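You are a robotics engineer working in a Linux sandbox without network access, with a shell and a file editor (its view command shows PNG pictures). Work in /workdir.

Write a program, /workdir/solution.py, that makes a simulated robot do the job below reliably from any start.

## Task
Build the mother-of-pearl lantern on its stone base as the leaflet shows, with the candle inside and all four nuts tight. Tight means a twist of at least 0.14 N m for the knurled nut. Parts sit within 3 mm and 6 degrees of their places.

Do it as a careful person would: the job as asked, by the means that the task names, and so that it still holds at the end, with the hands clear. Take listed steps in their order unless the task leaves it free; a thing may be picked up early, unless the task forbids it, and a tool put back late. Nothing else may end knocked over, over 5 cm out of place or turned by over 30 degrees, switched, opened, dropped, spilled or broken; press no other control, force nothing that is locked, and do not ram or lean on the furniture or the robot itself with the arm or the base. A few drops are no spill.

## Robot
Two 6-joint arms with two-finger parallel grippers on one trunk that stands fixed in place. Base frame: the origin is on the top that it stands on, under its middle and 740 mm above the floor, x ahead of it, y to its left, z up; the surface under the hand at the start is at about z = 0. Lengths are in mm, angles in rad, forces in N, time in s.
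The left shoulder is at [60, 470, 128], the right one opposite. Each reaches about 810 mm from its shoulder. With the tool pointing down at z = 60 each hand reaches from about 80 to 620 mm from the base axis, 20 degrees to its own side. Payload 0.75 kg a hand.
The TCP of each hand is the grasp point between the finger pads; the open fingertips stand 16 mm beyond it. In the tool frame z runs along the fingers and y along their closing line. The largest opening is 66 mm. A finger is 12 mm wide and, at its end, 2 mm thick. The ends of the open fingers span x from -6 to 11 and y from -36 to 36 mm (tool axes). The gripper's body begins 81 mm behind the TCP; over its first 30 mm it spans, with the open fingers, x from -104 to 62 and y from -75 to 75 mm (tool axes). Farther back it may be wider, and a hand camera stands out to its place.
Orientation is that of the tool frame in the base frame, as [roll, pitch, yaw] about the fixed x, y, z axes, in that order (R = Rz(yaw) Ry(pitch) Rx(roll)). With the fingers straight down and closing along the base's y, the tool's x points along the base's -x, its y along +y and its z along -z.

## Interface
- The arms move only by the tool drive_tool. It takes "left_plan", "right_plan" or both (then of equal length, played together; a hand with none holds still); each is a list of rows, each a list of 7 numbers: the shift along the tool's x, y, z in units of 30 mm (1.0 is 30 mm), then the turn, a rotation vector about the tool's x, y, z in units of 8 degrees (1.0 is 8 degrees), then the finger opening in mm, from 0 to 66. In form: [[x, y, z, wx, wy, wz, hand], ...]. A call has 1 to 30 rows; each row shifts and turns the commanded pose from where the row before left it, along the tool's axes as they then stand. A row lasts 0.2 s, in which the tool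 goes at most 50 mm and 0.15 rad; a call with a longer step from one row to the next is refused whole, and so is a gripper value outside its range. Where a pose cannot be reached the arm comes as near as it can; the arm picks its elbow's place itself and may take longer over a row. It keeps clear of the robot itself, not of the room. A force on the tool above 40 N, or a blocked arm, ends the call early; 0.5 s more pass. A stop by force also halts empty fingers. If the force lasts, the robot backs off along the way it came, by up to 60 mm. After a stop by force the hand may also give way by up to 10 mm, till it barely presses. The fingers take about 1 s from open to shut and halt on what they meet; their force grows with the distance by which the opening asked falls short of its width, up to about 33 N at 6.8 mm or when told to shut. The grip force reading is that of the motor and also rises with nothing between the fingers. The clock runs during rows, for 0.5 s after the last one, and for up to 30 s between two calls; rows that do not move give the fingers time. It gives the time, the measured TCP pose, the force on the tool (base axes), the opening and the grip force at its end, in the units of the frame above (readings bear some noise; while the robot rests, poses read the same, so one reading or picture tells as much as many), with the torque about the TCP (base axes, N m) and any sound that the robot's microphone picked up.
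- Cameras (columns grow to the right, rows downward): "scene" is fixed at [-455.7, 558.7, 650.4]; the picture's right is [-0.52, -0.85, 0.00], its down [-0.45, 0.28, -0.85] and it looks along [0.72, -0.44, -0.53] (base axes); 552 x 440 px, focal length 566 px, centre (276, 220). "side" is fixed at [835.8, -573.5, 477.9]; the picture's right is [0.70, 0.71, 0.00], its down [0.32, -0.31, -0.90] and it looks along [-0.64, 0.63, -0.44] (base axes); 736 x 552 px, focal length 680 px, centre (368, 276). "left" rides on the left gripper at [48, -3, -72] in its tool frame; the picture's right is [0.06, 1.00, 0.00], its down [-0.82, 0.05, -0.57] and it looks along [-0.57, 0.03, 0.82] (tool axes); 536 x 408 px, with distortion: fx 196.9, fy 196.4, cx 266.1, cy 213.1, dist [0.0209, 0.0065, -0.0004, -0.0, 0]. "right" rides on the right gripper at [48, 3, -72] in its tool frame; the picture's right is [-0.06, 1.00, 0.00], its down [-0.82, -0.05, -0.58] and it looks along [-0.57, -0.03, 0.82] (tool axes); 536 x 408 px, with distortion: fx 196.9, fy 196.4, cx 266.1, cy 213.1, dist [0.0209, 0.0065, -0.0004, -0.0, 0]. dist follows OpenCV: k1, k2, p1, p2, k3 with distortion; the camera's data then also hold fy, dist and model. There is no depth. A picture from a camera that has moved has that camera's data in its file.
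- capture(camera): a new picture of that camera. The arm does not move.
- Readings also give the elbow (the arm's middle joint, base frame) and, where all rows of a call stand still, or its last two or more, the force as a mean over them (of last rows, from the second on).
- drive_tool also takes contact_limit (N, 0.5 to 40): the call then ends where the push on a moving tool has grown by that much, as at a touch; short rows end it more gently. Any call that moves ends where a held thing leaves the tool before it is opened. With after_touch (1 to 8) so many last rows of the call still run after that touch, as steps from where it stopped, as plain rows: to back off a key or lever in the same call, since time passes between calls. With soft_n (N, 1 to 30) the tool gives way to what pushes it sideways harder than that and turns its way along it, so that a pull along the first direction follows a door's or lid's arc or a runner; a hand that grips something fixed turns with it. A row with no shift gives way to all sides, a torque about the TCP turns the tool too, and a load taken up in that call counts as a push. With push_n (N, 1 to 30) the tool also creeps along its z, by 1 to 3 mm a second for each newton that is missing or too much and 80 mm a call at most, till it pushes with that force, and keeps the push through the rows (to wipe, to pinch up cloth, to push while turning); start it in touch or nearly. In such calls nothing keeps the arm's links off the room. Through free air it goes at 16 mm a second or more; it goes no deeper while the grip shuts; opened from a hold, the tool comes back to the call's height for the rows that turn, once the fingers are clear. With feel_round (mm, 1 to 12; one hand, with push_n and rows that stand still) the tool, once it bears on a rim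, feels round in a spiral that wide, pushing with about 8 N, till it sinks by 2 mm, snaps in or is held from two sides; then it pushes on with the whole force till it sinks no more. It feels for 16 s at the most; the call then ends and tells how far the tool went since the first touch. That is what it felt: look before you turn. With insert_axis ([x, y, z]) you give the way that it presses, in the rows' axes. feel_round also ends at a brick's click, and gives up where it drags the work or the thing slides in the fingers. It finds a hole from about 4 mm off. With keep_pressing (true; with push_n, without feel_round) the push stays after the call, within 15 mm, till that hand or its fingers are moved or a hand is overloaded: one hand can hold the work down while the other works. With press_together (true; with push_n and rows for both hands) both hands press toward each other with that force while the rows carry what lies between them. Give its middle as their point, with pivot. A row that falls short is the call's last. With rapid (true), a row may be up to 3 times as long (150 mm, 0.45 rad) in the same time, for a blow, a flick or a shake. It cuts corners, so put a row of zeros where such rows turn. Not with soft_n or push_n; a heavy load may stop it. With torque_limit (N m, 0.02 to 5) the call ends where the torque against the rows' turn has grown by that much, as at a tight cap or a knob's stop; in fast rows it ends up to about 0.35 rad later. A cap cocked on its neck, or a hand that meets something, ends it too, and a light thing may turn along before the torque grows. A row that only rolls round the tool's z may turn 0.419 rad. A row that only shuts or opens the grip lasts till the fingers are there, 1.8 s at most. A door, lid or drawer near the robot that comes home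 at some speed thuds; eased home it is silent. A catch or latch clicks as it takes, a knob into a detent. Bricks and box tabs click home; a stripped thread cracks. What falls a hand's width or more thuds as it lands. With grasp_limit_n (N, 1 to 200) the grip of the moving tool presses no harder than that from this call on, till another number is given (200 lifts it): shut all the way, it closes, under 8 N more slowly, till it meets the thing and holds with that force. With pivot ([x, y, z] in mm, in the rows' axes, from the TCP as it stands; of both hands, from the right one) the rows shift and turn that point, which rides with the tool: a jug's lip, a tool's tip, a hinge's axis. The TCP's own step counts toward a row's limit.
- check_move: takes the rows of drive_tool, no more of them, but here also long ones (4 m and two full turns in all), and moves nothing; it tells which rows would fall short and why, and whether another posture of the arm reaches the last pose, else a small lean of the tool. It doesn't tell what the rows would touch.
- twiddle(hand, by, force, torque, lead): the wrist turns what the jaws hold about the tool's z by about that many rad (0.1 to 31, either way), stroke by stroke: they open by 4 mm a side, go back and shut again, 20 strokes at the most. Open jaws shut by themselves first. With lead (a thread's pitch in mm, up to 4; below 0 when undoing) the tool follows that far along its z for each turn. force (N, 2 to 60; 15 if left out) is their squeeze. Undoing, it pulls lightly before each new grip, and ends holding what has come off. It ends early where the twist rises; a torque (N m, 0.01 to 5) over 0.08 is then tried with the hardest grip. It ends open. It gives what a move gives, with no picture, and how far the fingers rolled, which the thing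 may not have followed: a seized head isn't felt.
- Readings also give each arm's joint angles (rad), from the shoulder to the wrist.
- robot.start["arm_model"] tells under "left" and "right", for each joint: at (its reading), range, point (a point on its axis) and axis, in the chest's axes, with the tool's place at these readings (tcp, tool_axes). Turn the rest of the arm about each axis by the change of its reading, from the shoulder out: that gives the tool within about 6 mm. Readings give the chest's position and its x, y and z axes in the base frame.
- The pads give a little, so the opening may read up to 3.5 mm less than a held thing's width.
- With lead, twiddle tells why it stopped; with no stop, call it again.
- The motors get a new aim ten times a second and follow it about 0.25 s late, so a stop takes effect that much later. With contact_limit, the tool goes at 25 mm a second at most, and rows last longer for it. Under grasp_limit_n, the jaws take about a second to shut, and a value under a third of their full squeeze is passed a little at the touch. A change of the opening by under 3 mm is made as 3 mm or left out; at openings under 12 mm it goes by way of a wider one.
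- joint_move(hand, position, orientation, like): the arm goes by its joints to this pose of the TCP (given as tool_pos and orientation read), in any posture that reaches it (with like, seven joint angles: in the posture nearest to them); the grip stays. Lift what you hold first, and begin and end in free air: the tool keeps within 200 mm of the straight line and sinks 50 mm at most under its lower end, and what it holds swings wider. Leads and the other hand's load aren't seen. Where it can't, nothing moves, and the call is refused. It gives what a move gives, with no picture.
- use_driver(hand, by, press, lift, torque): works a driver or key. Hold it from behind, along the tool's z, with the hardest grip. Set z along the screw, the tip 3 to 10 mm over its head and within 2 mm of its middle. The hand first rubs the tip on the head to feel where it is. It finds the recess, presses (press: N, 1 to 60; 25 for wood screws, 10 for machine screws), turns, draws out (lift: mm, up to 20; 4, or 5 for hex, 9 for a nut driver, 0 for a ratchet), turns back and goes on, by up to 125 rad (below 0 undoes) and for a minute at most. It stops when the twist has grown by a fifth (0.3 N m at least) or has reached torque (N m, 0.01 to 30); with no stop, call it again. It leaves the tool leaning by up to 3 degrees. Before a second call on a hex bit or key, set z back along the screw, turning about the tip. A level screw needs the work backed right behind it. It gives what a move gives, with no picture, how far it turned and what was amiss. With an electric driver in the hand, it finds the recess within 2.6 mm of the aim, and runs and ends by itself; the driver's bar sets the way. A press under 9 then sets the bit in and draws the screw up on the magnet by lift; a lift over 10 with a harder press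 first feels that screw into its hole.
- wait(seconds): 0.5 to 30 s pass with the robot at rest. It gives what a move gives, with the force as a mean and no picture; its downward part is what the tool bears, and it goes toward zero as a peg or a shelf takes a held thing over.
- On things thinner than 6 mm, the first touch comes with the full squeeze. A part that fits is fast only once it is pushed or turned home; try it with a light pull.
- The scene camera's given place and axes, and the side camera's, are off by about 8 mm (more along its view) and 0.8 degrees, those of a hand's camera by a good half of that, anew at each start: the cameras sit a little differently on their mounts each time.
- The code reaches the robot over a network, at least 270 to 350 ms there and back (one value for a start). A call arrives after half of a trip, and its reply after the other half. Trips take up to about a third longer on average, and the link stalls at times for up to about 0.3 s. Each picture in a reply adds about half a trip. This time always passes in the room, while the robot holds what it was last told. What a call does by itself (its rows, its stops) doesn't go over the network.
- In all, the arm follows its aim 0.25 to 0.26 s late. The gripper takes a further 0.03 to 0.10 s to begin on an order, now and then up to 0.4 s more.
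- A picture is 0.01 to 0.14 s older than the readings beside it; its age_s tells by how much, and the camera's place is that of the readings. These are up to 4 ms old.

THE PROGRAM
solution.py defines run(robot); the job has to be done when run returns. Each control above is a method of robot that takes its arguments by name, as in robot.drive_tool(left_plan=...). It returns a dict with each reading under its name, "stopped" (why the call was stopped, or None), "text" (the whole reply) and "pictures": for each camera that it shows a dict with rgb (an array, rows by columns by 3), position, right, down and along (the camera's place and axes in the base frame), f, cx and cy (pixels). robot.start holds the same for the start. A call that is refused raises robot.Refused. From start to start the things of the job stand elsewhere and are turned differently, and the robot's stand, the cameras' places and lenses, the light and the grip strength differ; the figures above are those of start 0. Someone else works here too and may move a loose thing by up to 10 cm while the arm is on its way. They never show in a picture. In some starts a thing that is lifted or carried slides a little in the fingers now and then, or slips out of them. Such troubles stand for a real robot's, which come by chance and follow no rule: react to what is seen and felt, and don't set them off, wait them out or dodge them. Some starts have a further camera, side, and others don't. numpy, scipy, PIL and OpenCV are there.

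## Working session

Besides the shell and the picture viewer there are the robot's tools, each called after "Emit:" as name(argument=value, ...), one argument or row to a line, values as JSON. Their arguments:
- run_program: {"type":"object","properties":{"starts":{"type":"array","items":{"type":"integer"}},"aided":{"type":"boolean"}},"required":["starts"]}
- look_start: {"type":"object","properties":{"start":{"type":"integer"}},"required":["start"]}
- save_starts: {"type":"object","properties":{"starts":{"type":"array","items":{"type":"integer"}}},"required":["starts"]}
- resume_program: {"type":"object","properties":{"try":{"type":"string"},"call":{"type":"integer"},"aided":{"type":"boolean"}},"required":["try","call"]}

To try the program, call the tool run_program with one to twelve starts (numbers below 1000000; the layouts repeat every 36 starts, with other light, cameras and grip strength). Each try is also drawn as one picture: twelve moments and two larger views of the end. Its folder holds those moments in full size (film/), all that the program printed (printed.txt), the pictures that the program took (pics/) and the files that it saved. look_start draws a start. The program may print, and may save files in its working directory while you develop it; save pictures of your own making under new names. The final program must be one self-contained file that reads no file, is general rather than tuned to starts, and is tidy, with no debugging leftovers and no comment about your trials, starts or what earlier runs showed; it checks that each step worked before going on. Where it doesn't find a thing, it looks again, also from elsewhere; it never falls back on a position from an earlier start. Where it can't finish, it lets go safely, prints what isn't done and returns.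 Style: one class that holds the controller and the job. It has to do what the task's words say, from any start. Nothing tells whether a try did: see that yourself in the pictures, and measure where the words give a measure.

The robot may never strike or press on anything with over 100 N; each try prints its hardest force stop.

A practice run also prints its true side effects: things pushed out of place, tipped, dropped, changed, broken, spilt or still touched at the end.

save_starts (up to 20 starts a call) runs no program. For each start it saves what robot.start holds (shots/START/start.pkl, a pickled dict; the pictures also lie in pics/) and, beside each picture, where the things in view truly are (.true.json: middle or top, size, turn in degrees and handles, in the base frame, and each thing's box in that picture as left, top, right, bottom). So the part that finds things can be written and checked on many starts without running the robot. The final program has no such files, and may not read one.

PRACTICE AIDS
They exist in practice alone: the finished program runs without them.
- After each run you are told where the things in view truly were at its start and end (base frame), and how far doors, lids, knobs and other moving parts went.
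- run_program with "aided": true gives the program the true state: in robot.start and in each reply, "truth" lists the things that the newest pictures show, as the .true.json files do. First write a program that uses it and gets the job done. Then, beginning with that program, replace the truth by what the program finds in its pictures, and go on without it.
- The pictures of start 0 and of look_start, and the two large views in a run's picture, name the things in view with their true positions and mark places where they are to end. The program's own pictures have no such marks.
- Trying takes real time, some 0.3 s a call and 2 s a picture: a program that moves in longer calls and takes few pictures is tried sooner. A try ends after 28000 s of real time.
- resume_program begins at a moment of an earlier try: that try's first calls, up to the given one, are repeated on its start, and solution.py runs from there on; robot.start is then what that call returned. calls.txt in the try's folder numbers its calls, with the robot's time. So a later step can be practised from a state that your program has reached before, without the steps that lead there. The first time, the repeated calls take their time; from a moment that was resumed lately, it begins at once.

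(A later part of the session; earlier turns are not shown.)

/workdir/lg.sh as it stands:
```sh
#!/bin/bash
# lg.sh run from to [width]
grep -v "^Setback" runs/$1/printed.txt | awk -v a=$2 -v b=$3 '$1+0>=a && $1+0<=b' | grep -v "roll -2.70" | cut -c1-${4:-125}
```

```bash
cd /workdir; for r in runs/024_*; do echo == $r; grep -E "TROUBLE|STOP stopped" $r/printed.txt | cut -c1-130 | uniq -f1 | head -8; done; grep -n "TAKE frame" runs/024_start149/printed.txt | head -2; ./lg.sh 024_start149 540 700 150 | tail -70
```

```text
== runs/024_start144
== runs/024_start148
  58 TROUBLE the right arm was stopped: out of reach
 103 TROUBLE the cup is not where it was
 179 TROUBLE the post has slid in the fingers
 447 TROUBLE the panel has slid in the fingers
 653 TROUBLE the frame has slid in the fingers
== runs/024_start149
  79 TROUBLE the cup is not where it was
 181 TROUBLE the post has slid in the fingers
 183 STOP stopped in row 20 (left hand): the held thing left the tool; the commanded pose is now the measured one [148.  22. 185.]
 185 TROUBLE the post slipped out of the fingers
 511 TROUBLE the base is not where it was
 708 STOP stopped in row 6 (right hand): the held thing left the tool; the commanded pose is now the measured one [ 419. -361.  10
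 710 TROUBLE the frame slipped out of the fingers
 728 TROUBLE the frame is not to be seen
== runs/024_start150
  64 STOP stopped in row 8 (left hand): the held thing left the tool; the commanded pose is now the measured one [ 76. -31.  57.]
  66 TROUBLE the nut slipped out of the fingers
 105 TROUBLE the nut has slid in the fingers
 151 TROUBLE the candle has slid in the fingers
 268 TROUBLE the post is not where it was
 339 TROUBLE the panel has slid in the fingers
1074 TROUBLE the cowl is not where it was
== runs/024_start152
 383 TROUBLE the panel has slid in the fingers
 464 TROUBLE the base is not where it was
 688 TROUBLE the nut is not where it was
 941 TROUBLE the nut has slid in the fingers
== runs/024_start153
 156 TROUBLE the candle has slid in the fingers
== runs/024_start155
  63 TROUBLE the right hand has no free way
  72 TROUBLE the nut has slid in the fingers
== runs/024_start157
 867 TROUBLE the nut is not where it was left
== runs/024_start158
 256 TROUBLE the panel has slid in the fingers
== runs/024_start159
 522 TROUBLE the pane has slid in the fingers
== runs/024_start161
 623 STOP stopped in row 10 (right hand): the held thing left the tool; the commanded pose is now the measured one [175.  16.  63.
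 625 TROUBLE the nut slipped out of the fingers
 682 TROUBLE the nut has slid in the fingers
 809 TROUBLE the nut is not where it was
== runs/024_start164
247: 696 TAKE frame 1 right tilt 0 [ 354. -459.   14.] seat None q [0.13 0.1  2.14 0.02 0.89 0.78] cost 0.1 drop 0
264: 764 TAKE frame 1 right tilt 12 [ 387. -417.   14.] seat None q [ 0.13 -0.02  2.33  0.28  0.72 -1.02] cost 0.1 drop 0
 575 discover base 1 [328.  -2.   0.] [0. 0. 1.] rank 0 [0.43, 0.39, 0.41, 0.29, 0.42, 0.47, 0.53, 0.44]
 575 LEAVE pane 1 right tilt 12 [284.  -2.  76.] seat 1 q [ 1.08  0.46  1.27  0.13  1.23 -0.44] cost 0.0 drop 0
 586   to 64.2: (-0.5 -0.9 65.0 | -0.0 -0.4 -0.1) share 0.53 (-0.3 -0.0 -0.3 | 0.0 -0.1 -0.0)
 589   to 54.2: (-0.3 -0.1 51.6 | 0.2 -0.3 -0.2) share 0.61 (-0.5 0.0 -0.8 | -0.1 0.3 -0.0)
 592   to 42.2: (-1.5 -0.3 40.7 | -0.1 1.3 -0.1) share 0.57 (-0.3 -0.0 -1.2 | 0.0 -1.1 0.0)
 595   to -2.0: (-0.7 -0.5 -0.0 | 0.1 0.7 0.2) share 0.73 (-0.1 0.0 -0.4 | 0.0 -0.8 0.0)
 598 left (-0.4 -0.4 0.9 | 0.1 -0.2 0.0) share 0.70
 599 left (-0.5 -0.1 0.7 | 0.5 -0.1 0.1) share 0.90
 599 TAKE pane 2 right tilt 12 [ 414. -222.    5.] seat None q [ 0.63  0.26  1.82 -0.08  0.86  0.5 ] cost 0.0 drop 0
 605 confirm 0.805399712674537 0.8910175478700371
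 607 take miss [-0.9 -0.3 -0.2] [-0.1  0.1  0. ] share 0.89
 608 gripped 3.0 of 4.0 32.8
 610 held (0.3 -0.1 -0.9 | 0.0 -0.2 0.3) share 0.81
 610 LEAVE pane 2 right tilt 12 [327. -43.  76.] seat 2 q [ 1.07  0.47  1.25 -0.16  1.33  1.18] cost 0.2 drop 0
 619   to 64.2: (0.8 -0.3 63.4 | -0.0 0.3 -0.4) share 0.76 (-0.0 -0.0 -0.6 | -0.1 -0.2 -0.0)
 622   to 54.2: (0.8 0.3 54.4 | 0.1 0.5 -0.3) share 0.73 (-0.0 -0.0 -0.1 | -0.1 -0.4 0.0)
 625   to 42.2: (0.9 0.3 42.6 | 0.1 0.0 -0.2) share 0.72 (-0.0 -0.1 -0.7 | -0.1 0.0 0.1)
 628   to -2.0: (0.6 0.5 0.6 | 0.3 0.4 -0.1) share 0.56 (0.0 -0.1 -0.3 | -0.1 -0.5 -0.0)
 631 left (0.1 -0.4 0.3 | 0.1 0.0 -0.2) share 0.87
 632 left (0.0 0.1 0.9 | 0.5 0.0 -0.2) share 0.66
 632 TAKE pane 3 right tilt 24 [ 401. -175.    5.] seat None q [ 0.79  0.24  1.91 -0.31  0.65  0.83] cost 0.1 drop 0
 637 confirm 0.983537931176163 0.8437193040494043
 639 take miss [-1.   0.1 -1.1] [-0.3 -0.2 -0.1] share 0.89
 640 gripped 2.8 of 4.0 33.1
 642 held (0.1 0.0 0.4 | 0.3 -0.5 0.2) share 0.88
 642 LEAVE pane 3 right tilt 23 [371.   1.  76.] seat 3 q [ 0.89  0.54  1.16  0.31  1.13 -0.69] cost 0.1 drop 0
 651   to 64.2: (-0.4 0.9 61.5 | 0.1 -0.0 -0.1) share 0.31 (-0.1 0.0 -0.8 | 0.1 0.5 -0.1)
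 654   to 54.2: (-0.0 0.0 56.1 | -0.0 0.1 -0.1) share 0.23 (0.1 0.1 -0.8 | 0.2 0.0 0.0)
 657   to 42.2: (-0.8 -0.5 40.7 | 0.0 0.9 0.1) share 0.17 (-0.1 0.1 -0.8 | 0.2 -0.5 0.0)
 660   to -2.0: (0.4 -1.4 0.6 | -0.1 0.6 0.1) share 0.15 (-0.1 0.1 -0.7 | 0.2 -0.7 0.0)
 663 left (-0.4 -0.3 1.2 | 0.1 -0.2 0.5) share 0.68
 664 left (-0.4 -0.1 0.9 | 0.2 -0.2 0.4) share 0.38
 664 TAKE pane 4 right tilt 36 [ 388. -131.    5.] seat None q [ 0.94  0.26  1.95 -0.77  0.54  1.37] cost 0.4 drop 0
 669 confirm 0.8312076047162256 0.8974930578000646
 671 take miss [-0.   0.5 -0.1] [-0.5  0.2  0.2] share 0.77
 672 gripped 3.0 of 4.0 32.9
 674 held (0.4 -0.1 0.2 | 0.4 1.1 0.3) share 0.68
 674 LEAVE pane 4 right tilt 37 [326.  44.  76.] seat 0 q [ 1.28  0.68  1.   -0.62  1.3   1.48] cost 1.6 drop 0
 683   to 64.2: (-0.0 -0.3 62.5 | 0.2 0.3 -0.7) share 0.71 (-0.0 0.2 -0.3 | -0.1 -0.1 -0.2)
 686   to 54.2: (1.5 0.5 55.7 | -0.0 0.2 -0.3) share 0.67 (0.2 0.3 -0.1 | -0.2 -0.3 -0.3)
 689   to 42.2: (-1.2 0.1 39.9 | 0.1 0.8 -0.5) share 0.64 (-0.3 0.4 -0.7 | -0.2 -0.8 -0.3)
 692   to -2.0: (0.4 0.1 -0.4 | 0.1 0.5 -0.3) share 0.85 (-0.1 0.4 -0.5 | -0.3 -0.5 -0.3)
 695 left (-0.2 0.3 1.4 | -0.1 0.0 0.5) share 0.71
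 696 left (0.3 0.9 0.4 | 0.4 0.0 0.6) share 0.96
 696 TAKE frame 1 right tilt 0 [ 354. -459.   14.] seat None q [0.13 0.1  2.14 0.02 0.89 0.78] cost 0.1 drop 0
```

```bash
cd /workdir; grep -E "nut at|roll 2.70|tight at|LEAVE nut|pulled" runs/024_start157/printed.txt | cut -c1-120 | sed -n 1,175p
```

```text
  62 LEAVE nut 3 right tilt -20 [140.   0.   0.] seat None q [ 1.41  0.81  1.03  0.01  1.64 -0.11] cost 0.0 drop 0
 639 LEAVE nut 1 right tilt 0 [288. -47. 145.] seat 0 q [1.07 0.42 1.18 0.06 1.52 0.07] cost 0.3 drop 0
 647   roll 2.70 -> 2.690 20.6 [0.8, 0.4, 7.8] twist 0.01 
 650   pulled (0.3 0.5 4.8 | -0.8 -0.3 -90.3)
 658   nut at 5.7 share 0.86 [  1.    0.6 -27.7] base (332.9 -4.3 0.0 | 0.0 0.0 -0.3)
 660   nut at 5.7 share 0.93 [ 1.4  1.  -2.2] base (332.7 -4.3 0.0 | 0.0 0.0 -0.4)
 662   nut at 5.6 share 0.94 [ 0.3  0.2 -0.4] base (332.6 -4.3 0.0 | 0.0 0.0 -0.4)
 665   roll 2.70 -> 2.690 20.6 [5.5, 8.3, 2.1] twist 0.04 
 668   nut at 4.8 share 0.97 [ 0.1  0.7 -2.6] base (332.8 -4.2 0.0 | 0.0 0.0 -0.4)
 671   roll 2.70 -> 2.691 20.6 [0.6, 0.9, 0.4] twist 0.03 
 674   nut at 3.8 share 1.02 [ 0.2  1.3 -4.8] base (332.5 -4.2 0.0 | 0.0 0.0 -0.2)
 676   nut at 3.8 share 1.00 [ 0.7  0.2 -0.3] base (332.5 -4.3 0.0 | 0.0 0.0 -0.3)
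 679   roll 2.70 -> 2.684 20.6 [-0.8, -2.1, -0.7] twist 0.05 
 682   nut at 3.0 share 0.97 [ 1.5  0.2 -3. ] base (332.5 -4.3 0.0 | 0.0 0.0 -0.3)
 684   nut at 3.0 share 0.93 [ 0.7  0.6 -0.4] base (332.4 -4.4 0.0 | 0.0 0.0 -0.3)
 687   roll 2.70 -> 2.688 20.4 [-6.4, -9.9, -6.1] twist 0.01 
 690   nut at 2.0 share 0.94 [ 0.7  0.6 -4.4] base (332.6 -4.3 0.0 | 0.0 0.0 -0.3)
 692   nut at 2.0 share 0.93 [ 0.2 -0.  -0.5] base (332.4 -4.3 0.0 | 0.0 0.0 -0.3)
 695   roll 2.70 -> 2.688 20.4 [3.1, 3.7, -0.6] twist 0.02 
 698   nut at 1.2 share 0.83 [ 0.3  0.3 -2.8] base (332.3 -4.6 0.0 | 0.0 0.0 -0.2)
 703   roll 2.70 -> 2.686 20.4 [-2.0, -1.4, -0.8] twist 0.09 
 706   nut at 0.4 share 0.88 [ 0.6  0.8 -3.7] base (332.2 -4.5 0.0 | 0.0 0.0 -0.1)
 709   roll 2.70 -> -2.505 20.6 [5.2, 10.5, 8.8] twist -0.17 STOP
 718   tight at 0.3, twist 0.263 base (332.3 -4.8 0.0 | 0.0 0.0 -0.2)
 727 LEAVE nut 3 right tilt 0 [376. -49. 145.] seat 1 q [0.92 0.63 0.83 0.06 1.67 0.18] cost 0.4 drop 0
 735   roll 2.70 -> 2.690 20.6 [-10.2, -13.6, -13.1] twist 0.05 
 738   pulled (-0.1 1.0 5.0 | -2.7 0.7 -97.5)
 746   nut at 5.4 share 0.73 [ -3.2   1.2 -26.5] base (331.3 -7.0 0.0 | 0.0 0.0 -1.8)
 748   nut at 5.4 share 0.70 [-3.1  1.1 -0.7] base (331.2 -7.0 0.0 | 0.0 0.0 -1.8)
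 750   nut at 5.4 share 0.78 [-3.2  0.7 -0.2] base (331.1 -6.9 0.0 | 0.0 0.0 -1.8)
 752   nut at 5.5 share 0.72 [-3.   0.8 -0.4] base (331.1 -6.9 0.0 | 0.0 0.0 -1.8)
 757   roll 2.70 -> 2.691 20.4 [0.8, 1.4, 0.3] twist 0.04 
 760   nut at 4.6 share 0.67 [-1.   1.1 -0.1] base (331.2 -7.2 0.0 | 0.0 0.0 -2.0)
 762   nut at 4.7 share 0.66 [-0.4  0.6  0. ] base (331.2 -7.2 0.0 | 0.0 0.0 -2.0)
 765   roll 2.70 -> 2.686 20.4 [-6.1, -10.9, -2.8] twist 0.05 
 768   nut at 3.9 share 0.69 [-0.  -1.6  0.3] base (331.9 -9.6 0.0 | 0.0 0.0 -4.0)
 770   nut at 3.8 share 0.64 [-2.8  0.6  0.2] base (331.9 -9.5 0.0 | 0.0 0.0 -4.0)
 772   nut at 3.8 share 0.67 [-0.2 -0.  -1.7] base (331.9 -9.6 0.0 | 0.0 0.0 -4.0)
 775   roll 2.70 -> 2.688 20.4 [-9.0, -13.5, -3.5] twist 0.04 
 778   nut at 3.0 share 0.68 [ 0.7 -0.5 -0.1] base (331.9 -11.1 0.0 | 0.0 0.0 -5.2)
 781   roll 2.70 -> 2.693 20.6 [-13.5, -17.9, -8.9] twist 0.05 
 784   nut at 2.2 share 0.76 [-0.1 -1.1 -0.1] base (332.2 -11.8 0.0 | 0.0 0.0 -5.7)
 787   roll 2.70 -> 2.686 20.6 [-1.5, -4.8, -0.1] twist 0.01 
 790   nut at 1.4 share 0.78 [-0.8 -1.5  0.5] base (332.5 -12.6 0.0 | 0.0 0.0 -6.4)
 792   nut at 1.3 share 0.72 [-2.5  0.4  0.7] base (332.5 -12.7 0.0 | 0.0 0.0 -6.5)
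 794   nut at 1.3 share 0.71 [ 0.   1.  -1.2] base (332.4 -12.7 0.0 | 0.0 0.0 -6.5)
 799   roll 2.70 -> 2.690 20.6 [2.7, 2.4, 2.0] twist 0.08 
 802   nut at 0.4 share 0.59 [ 1.2 -0.1 -0.5] base (332.8 -14.6 0.0 | 0.0 0.0 -8.0)
 805   roll 2.70 -> -2.238 20.6 [7.0, 9.5, 7.3] twist -0.16 STOP
 815   tight at 0.3, twist 0.262 base (332.8 -14.8 0.0 | 0.0 0.0 -8.0)
 824 LEAVE nut 2 right tilt -0 [180.   0.   0.] seat None q [1.31 0.57 1.44 0.06 1.13 0.05] cost 0.0 drop 0
 848 LEAVE nut 2 left tilt -0 [296.  36. 145.] seat 3 q [-1.07  0.49  1.08  0.01  1.59  0.17] cost 0.5 drop 0
 861   roll 2.70 -> 2.690 20.6 [-1.7, 1.1, 10.6] twist 0.06 
 864   pulled (-6.0 -3.1 7.9 | 4.4 -1.2 154.9)
 896 LEAVE nut 2 left tilt -124 [125.  31.  11.] seat None q [-1.34  0.84  1.06 -0.17  1.83 -0.24] cost 0.0 drop 0
 919 LEAVE nut 2 left tilt 45 [120. -40.   0.] seat None q [-1.23  0.46  1.87 -1.2   0.62  1.88] cost 0.9 drop 0
 938 LEAVE nut 2 left tilt -0 [294.  37. 145.] seat 3 q [-1.07  0.48  1.09  0.01  1.59  0.16] cost 0.3 drop 0
 952   roll 2.70 -> 2.690 20.6 [7.6, -15.4, 1.7] twist 0.05 
 955   pulled (-1.7 1.3 6.4 | 2.3 -1.8 159.0)
 963   nut at 5.6 share 0.66 [ -3.3   2.3 -26. ] base (322.2 -1.7 0.0 | 0.0 0.0 -12.7)
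 965   nut at 5.5 share 0.77 [-3.5  0.6  1.4] base (322.2 -1.6 0.0 | 0.0 0.0 -12.6)
 967   nut at 5.5 share 0.76 [ 0.1 -1.4 -0.7] base (322.1 -1.7 0.0 | 0.0 0.0 -12.6)
 970   roll 2.70 -> 2.698 20.6 [0.9, -2.2, 0.0] twist 0.03 
 973   nut at 4.7 share 0.78 [-1.7 -0.7  1.4] base (321.8 -0.9 0.0 | 0.0 0.0 -13.0)
 975   nut at 4.7 share 0.78 [-0.7  0.   1.3] base (321.7 -0.8 0.0 | 0.0 0.0 -13.1)
 978   roll 2.70 -> 2.693 18.7 [-6.0, 8.8, -0.2] twist 0.08 
 981   nut at 4.2 share 0.85 [ 8.3 -1.1  4.2] base (317.3 9.2 0.0 | 0.0 0.0 -15.1)
 983   nut at 4.1 share 0.72 [-3.4  0.4 -0.6] base (317.3 9.3 0.0 | 0.0 0.0 -15.1)
 985   nut at 4.1 share 0.80 [-0.6 -0.2  1.6] base (317.3 9.2 0.0 | 0.0 0.0 -15.0)
 988   roll 2.70 -> 2.695 20.6 [-4.0, 3.7, -1.9] twist 0.02 
 991   nut at 3.3 share 0.78 [-0.9 -0.3  3.5] base (316.0 10.3 0.0 | 0.0 0.0 -15.9)
 993   nut at 3.3 share 0.75 [-0.9 -0.2 -1.9] base (316.1 10.3 0.0 | 0.0 0.0 -15.9)
 996   roll 2.70 -> 2.693 20.4 [4.8, -13.2, 4.0] twist 0.07 
 999   nut at 2.5 share 0.73 [-0.8 -0.7 -1.5] base (314.5 11.8 0.0 | 0.0 0.0 -16.5)
1002   roll 2.70 -> 2.697 20.6 [0.8, -5.9, 3.9] twist 0.04 
1005   nut at 1.7 share 0.75 [-0.7 -1.7 -0.6] base (312.2 13.0 0.0 | 0.0 0.0 -18.0)
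1007   nut at 1.6 share 0.73 [-3.1 -0.4  0.6] base (312.4 13.0 0.0 | 0.0 0.0 -18.1)
1009   nut at 1.5 share 0.77 [-0.7 -0.7 -0.7] base (312.2 13.1 0.0 | 0.0 0.0 -18.1)
1014   roll 2.70 -> 2.697 20.4 [-1.6, -0.5, -0.6] twist 0.04 
1017   nut at 0.7 share 0.76 [-1.1  0.2 -0.2] base (312.6 14.8 0.0 | 0.0 0.0 -17.3)
1022   roll 2.70 -> 2.679 20.4 [-0.9, 1.6, -0.2] twist 0.31 
1025   nut at 0.3 share 0.84 [ 1.1 -1.5  0.3] base (309.5 17.8 0.0 | 0.0 0.0 -18.3)
1027   nut at 0.2 share 0.76 [-1.9  0.3  1.2] base (309.7 17.9 0.0 | 0.0 0.0 -18.3)
1029   nut at 0.3 share 0.77 [-0.2 -0.3  0.1] base (309.7 17.9 0.0 | 0.0 0.0 -18.3)
1032   roll 2.70 -> -2.559 20.6 [-3.4, 8.8, 0.3] twist -0.28 STOP
1041   tight at 0.3, twist 0.284 base (309.5 17.9 0.0 | 0.0 0.0 -18.3)
1052 LEAVE nut 4 right tilt -0 [120.  40.   0.] seat None q [ 1.44  0.67  1.26  0.05  1.21 -0.08] cost 0.0 drop 0
1076 LEAVE nut 4 left tilt -0 [366.  45. 145.] seat 2 q [-0.94  0.64  0.82  0.01  1.7  -0.05] cost 0.4 drop 0
1089   roll 2.70 -> 2.691 20.4 [3.2, -5.4, -2.9] twist 0.06 
1092   pulled (0.9 -0.3 6.1 | 2.6 -1.1 171.9)
1100   nut at 5.2 share 0.69 [ -0.6   2.6 -21.3] base (309.1 20.2 0.0 | 0.0 0.0 -17.0)
1102   nut at 5.4 share 0.75 [-1.5  1.9  2.3] base (309.0 20.4 0.0 | 0.0 0.0 -17.0)
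1104   nut at 5.3 share 0.72 [0.6 0.2 1.4] base (309.0 20.5 0.0 | 0.0 0.0 -17.0)
1107   roll 2.70 -> 2.688 20.4 [5.6, -5.5, 6.7] twist 0.02 
1110   nut at 4.6 share 0.72 [1.5 2.3 1.6] base (308.9 21.2 0.0 | 0.0 0.0 -16.5)
1112   nut at 4.6 share 0.75 [-0.7  2.7  3.3] base (308.9 21.4 0.0 | 0.0 0.0 -16.5)
1114   nut at 4.6 share 0.71 [ 1.   0.1 -4.5] base (308.9 21.4 0.0 | 0.0 0.0 -16.5)
1116   nut at 4.6 share 0.83 [-0.2  0.6  6.2] base (308.8 21.4 0.0 | 0.0 0.0 -16.5)
1121   roll 2.70 -> 2.691 20.4 [4.2, -4.0, -0.7] twist 0.06 
1124   nut at 3.8 share 0.74 [ 0.3  1.3 -2.4] base (308.9 21.4 0.0 | 0.0 0.0 -16.6)
1127   roll 2.70 -> 2.686 20.6 [-5.3, 10.7, -3.1] twist 0.01 
1130   nut at 3.0 share 0.71 [ 1.1  2.5 -1.9] base (308.7 22.0 0.0 | 0.0 0.0 -16.2)
1132   nut at 2.9 share 0.69 [-2.2  2.6  4.9] base (308.7 22.0 0.0 | 0.0 0.0 -16.2)
1134   nut at 2.9 share 0.63 [1.9 1.4 0.3] base (308.6 21.9 0.0 | 0.0 0.0 -16.2)
1136   nut at 2.9 share 0.70 [ 0.7 -0.3 -3.6] base (308.7 22.0 0.0 | 0.0 0.0 -16.2)
1139   roll 2.70 -> 2.688 20.6 [11.2, -14.1, 8.4] twist 0.07 
1142   nut at 2.1 share 0.72 [ 0.3  1.2 -3.8] base (308.7 22.2 0.0 | 0.0 0.0 -16.1)
1144   nut at 2.1 share 0.72 [-1.1  1.9  3.6] base (308.6 22.1 0.0 | 0.0 0.0 -16.1)
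1146   nut at 2.0 share 0.69 [ 1.1  0.2 -3.4] base (308.5 22.1 0.0 | 0.0 0.0 -16.1)
1149   roll 2.70 -> 2.688 20.6 [0.9, 0.6, -0.5] twist 0.06 
1152   nut at 1.1 share 0.70 [ 0.5  1.7 -3.4] base (308.6 22.3 0.0 | 0.0 0.0 -16.0)
1154   nut at 1.1 share 0.68 [-1.5  2.5  2.7] base (308.5 22.3 0.0 | 0.0 0.0 -16.0)
1156   nut at 1.1 share 0.75 [1.4 0.2 0.2] base (308.4 22.4 0.0 | 0.0 0.0 -16.0)
1161   roll 2.70 -> 2.691 20.4 [1.9, -1.2, 0.7] twist 0.13 
1164   nut at 0.3 share 0.70 [1.8 1.6 1.8] base (308.5 22.4 0.0 | 0.0 0.0 -15.9)
1166   nut at 0.2 share 0.73 [-1.   1.4  4. ] base (308.5 22.4 0.0 | 0.0 0.0 -15.9)
1168   nut at 0.2 share 0.76 [ 1.   0.7 -0.3] base (308.5 22.4 0.0 | 0.0 0.0 -15.9)
1171   roll 2.70 -> -2.508 20.4 [10.0, -13.0, 9.2] twist -0.20 STOP
1187   tight at 0.2, twist 0.274 base (308.6 22.3 0.0 | 0.0 0.0 -15.9)
```

```bash
cd /workdir && ls && wc -l src/*.py && cat lg.sh && ./lg.sh 024_start149 690 925 220 | head -150
```

```text
boot.py
boot2.py
boot3.py
carve.py
core.py
dev.py
exp.py
geo0.py
kin0.py
kin1.py
lab.py
lg.sh
lib0.py
mk.py
mkres.py
mv.py
ov.py
pics
runs
shots
show.py
solution.py
src
start0
sub.py
tmp
util.py
vis0.py
  145 src/a_geometry.py
  322 src/b_shapes.py
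  211 src/c_pictures.py
  208 src/d_filter.py
  201 src/e_seeing.py
  183 src/f_motion.py
  177 src/g_planning.py
  365 src/h_handling.py
 1812 total
#!/bin/bash
# lg.sh run from to [width]
grep -v "^Setback" runs/$1/printed.txt | awk -v a=$2 -v b=$3 '$1+0>=a && $1+0<=b' | grep -v "roll -2.70" | cut -c1-${4:-125}
 692   to -2.0: (0.4 0.1 -0.4 | 0.1 0.5 -0.3) share 0.85 (-0.1 0.4 -0.5 | -0.3 -0.5 -0.3)
 695 left (-0.2 0.3 1.4 | -0.1 0.0 0.5) share 0.71
 696 left (0.3 0.9 0.4 | 0.4 0.0 0.6) share 0.96
 696 TAKE frame 1 right tilt 0 [ 354. -459.   14.] seat None q [0.13 0.1  2.14 0.02 0.89 0.78] cost 0.1 drop 0
 701 confirm 0.6899735851325381 0.6899735851325381
 703 take miss [-1.2 -0.7 -0.6] [ 0.2 -0.1 -0.3] share 0.52
 704 gripped 33.1 of 35.0 32.5
 706 held (1.1 -0.5 0.0 | -0.1 -0.2 0.2) share 0.51
 706 LEAVE frame 1 right tilt -0 [328.   1. 135.] seat 0 q [ 1.12  0.64  0.87  0.02  1.64 -0.38] cost 0.0 drop 0
 708 STOP stopped in row 6 (right hand): the held thing left the tool; the commanded pose is now the measured one [ 419. -361.  100.]
 710 TROUBLE the frame slipped out of the fingers
 719 discover frame 1 [ 387. -419.   14.] [0. 0. 1.] rank 0 [0.39, 0.44, 0.37]
 728 TROUBLE the frame is not to be seen
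 737 discover frame 1 [ 387. -418.   14.] [0. 0. 1.] rank 0 [0.44, 0.39, 0.35]
 746 TROUBLE the frame is not to be seen
 755 discover frame 1 [ 386. -418.   14.] [0. 0. 1.] rank 0 [0.39, 0.42, 0.34]
 764 discover frame 1 [ 387. -417.   14.] [0. 0. 1.] rank 0 [0.36, 0.31, 0.25]
 764 TAKE frame 1 right tilt 12 [ 387. -417.   14.] seat None q [ 0.13 -0.02  2.33  0.28  0.72 -1.02] cost 0.1 drop 0
 767 confirm 0.19784804156190794 0.19784804156190794
 767 TROUBLE the frame is not where it was
 776 discover frame 1 [ 387. -417.   14.] [0. 0. 1.] rank 0 [0.38, 0.41, 0.29]
 785 discover frame 1 [ 387. -417.   14.] [0. 0. 1.] rank 0 [0.35, 0.32, 0.21]
 785 TAKE frame 1 right tilt 0 [ 387. -417.   14.] seat None q [ 0.25  0.05  2.22  0.02  0.87 -0.73] cost 0.1 drop 0
 788 confirm 0.28538945875802313 0.28538945875802313
 788 TROUBLE the frame is not where it was
 797 discover frame 1 [ 387. -417.   14.] [0. 0. 1.] rank 0 [0.38, 0.43, 0.28]
 806 discover frame 1 [ 387. -417.   14.] [0. 0. 1.] rank 0 [0.35, 0.3, 0.28]
 806 TAKE frame 1 right tilt 0 [ 387. -417.   14.] seat None q [0.24 0.21 1.99 0.02 0.94 0.84] cost 0.1 drop 0
 809 confirm 0.14001904946808388 0.14001904946808388
 809 TROUBLE the frame is not where it was
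 818 discover frame 1 [ 388. -417.   14.] [0. 0. 1.] rank 0 [0.41, 0.38, 0.33]
 818 discover frame 1 [ 389. -419.    0.] [0. 0. 1.] rank 0 [0.41, 0.41, 0.37]
 827 discover frame 1 [ 387. -418.   14.] [0. 0. 1.] rank 0 [0.33, 0.31, 0.25]
 827 TAKE frame 1 right tilt 24 [ 387. -418.   14.] seat None q [ 0.44  0.1   2.23 -0.57  0.66  1.51] cost 0.4 drop 0
 830 confirm 0.10402348351911919 0.10402348351911919
 830 TROUBLE the frame is not where it was
 839 discover frame 1 [ 387. -417.   14.] [0. 0. 1.] rank 0 [0.44, 0.47, 0.29]
 848 discover frame 1 [ 387. -417.   14.] [0. 0. 1.] rank 0 [0.34, 0.3, 0.29]
 848 discover frame 1 [ 390. -417.    0.] [0. 0. 1.] rank 0 [0.33, 0.1, 0.36]
 848 TAKE frame 1 right tilt 0 [ 390. -417.    0.] seat None q [ 0.24  0.09  2.24  0.02  0.82 -0.76] cost 0.1 drop 0
 852 confirm 0.08417783669770137 0.08417783669770137
 852 TROUBLE the frame is not where it was
 861 discover frame 1 [ 387. -417.   14.] [0. 0. 1.] rank 0 [0.4, 0.42, 0.27]
 870 discover frame 1 [ 387. -417.   14.] [0. 0. 1.] rank 0 [0.34, 0.32, 0.23]
 870 TAKE frame 1 right tilt 12 [ 387. -417.   14.] seat None q [ 0.33  0.14  2.12 -0.21  0.76  1.09] cost 0.2 drop 0
 873 confirm 0.2052899612580304 0.2052899612580304
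 873 TROUBLE the frame is not where it was
 882 discover frame 1 [ 387. -417.   14.] [0. 0. 1.] rank 0 [0.4, 0.37, 0.32]
 891 discover frame 1 [ 388. -417.   14.] [0. 0. 1.] rank 0 [0.34, 0.3, 0.29]
 891 discover frame 1 [ 390. -416.    0.] [0. 0. 1.] rank 0 [0.33, 0.09, 0.34]
 891 TAKE frame 1 right tilt 0 [ 390. -416.    0.] seat None q [0.24 0.25 2.   0.02 0.9  0.81] cost 0.1 drop 0
 894 confirm 0.10298112589822038 0.10298112589822038
 894 TROUBLE the frame is not where it was
 903 discover frame 1 [ 387. -417.   14.] [0. 0. 1.] rank 0 [0.36, 0.38, 0.31]
 903 discover frame 1 [ 389. -419.    0.] [0. 0. 1.] rank 0 [0.41, 0.4, 0.35]
 912 discover frame 1 [ 387. -418.   14.] [0. 0. 1.] rank 0 [0.31, 0.32, 0.23]
 912 TAKE frame 1 right tilt 12 [ 387. -418.   14.] seat None q [ 0.16  0.3   1.88 -0.15  1.11  2.45] cost 0.7 drop 0
 915 confirm 0.14833205095369675 0.14833205095369675
 915 TROUBLE the frame is not where it was
```

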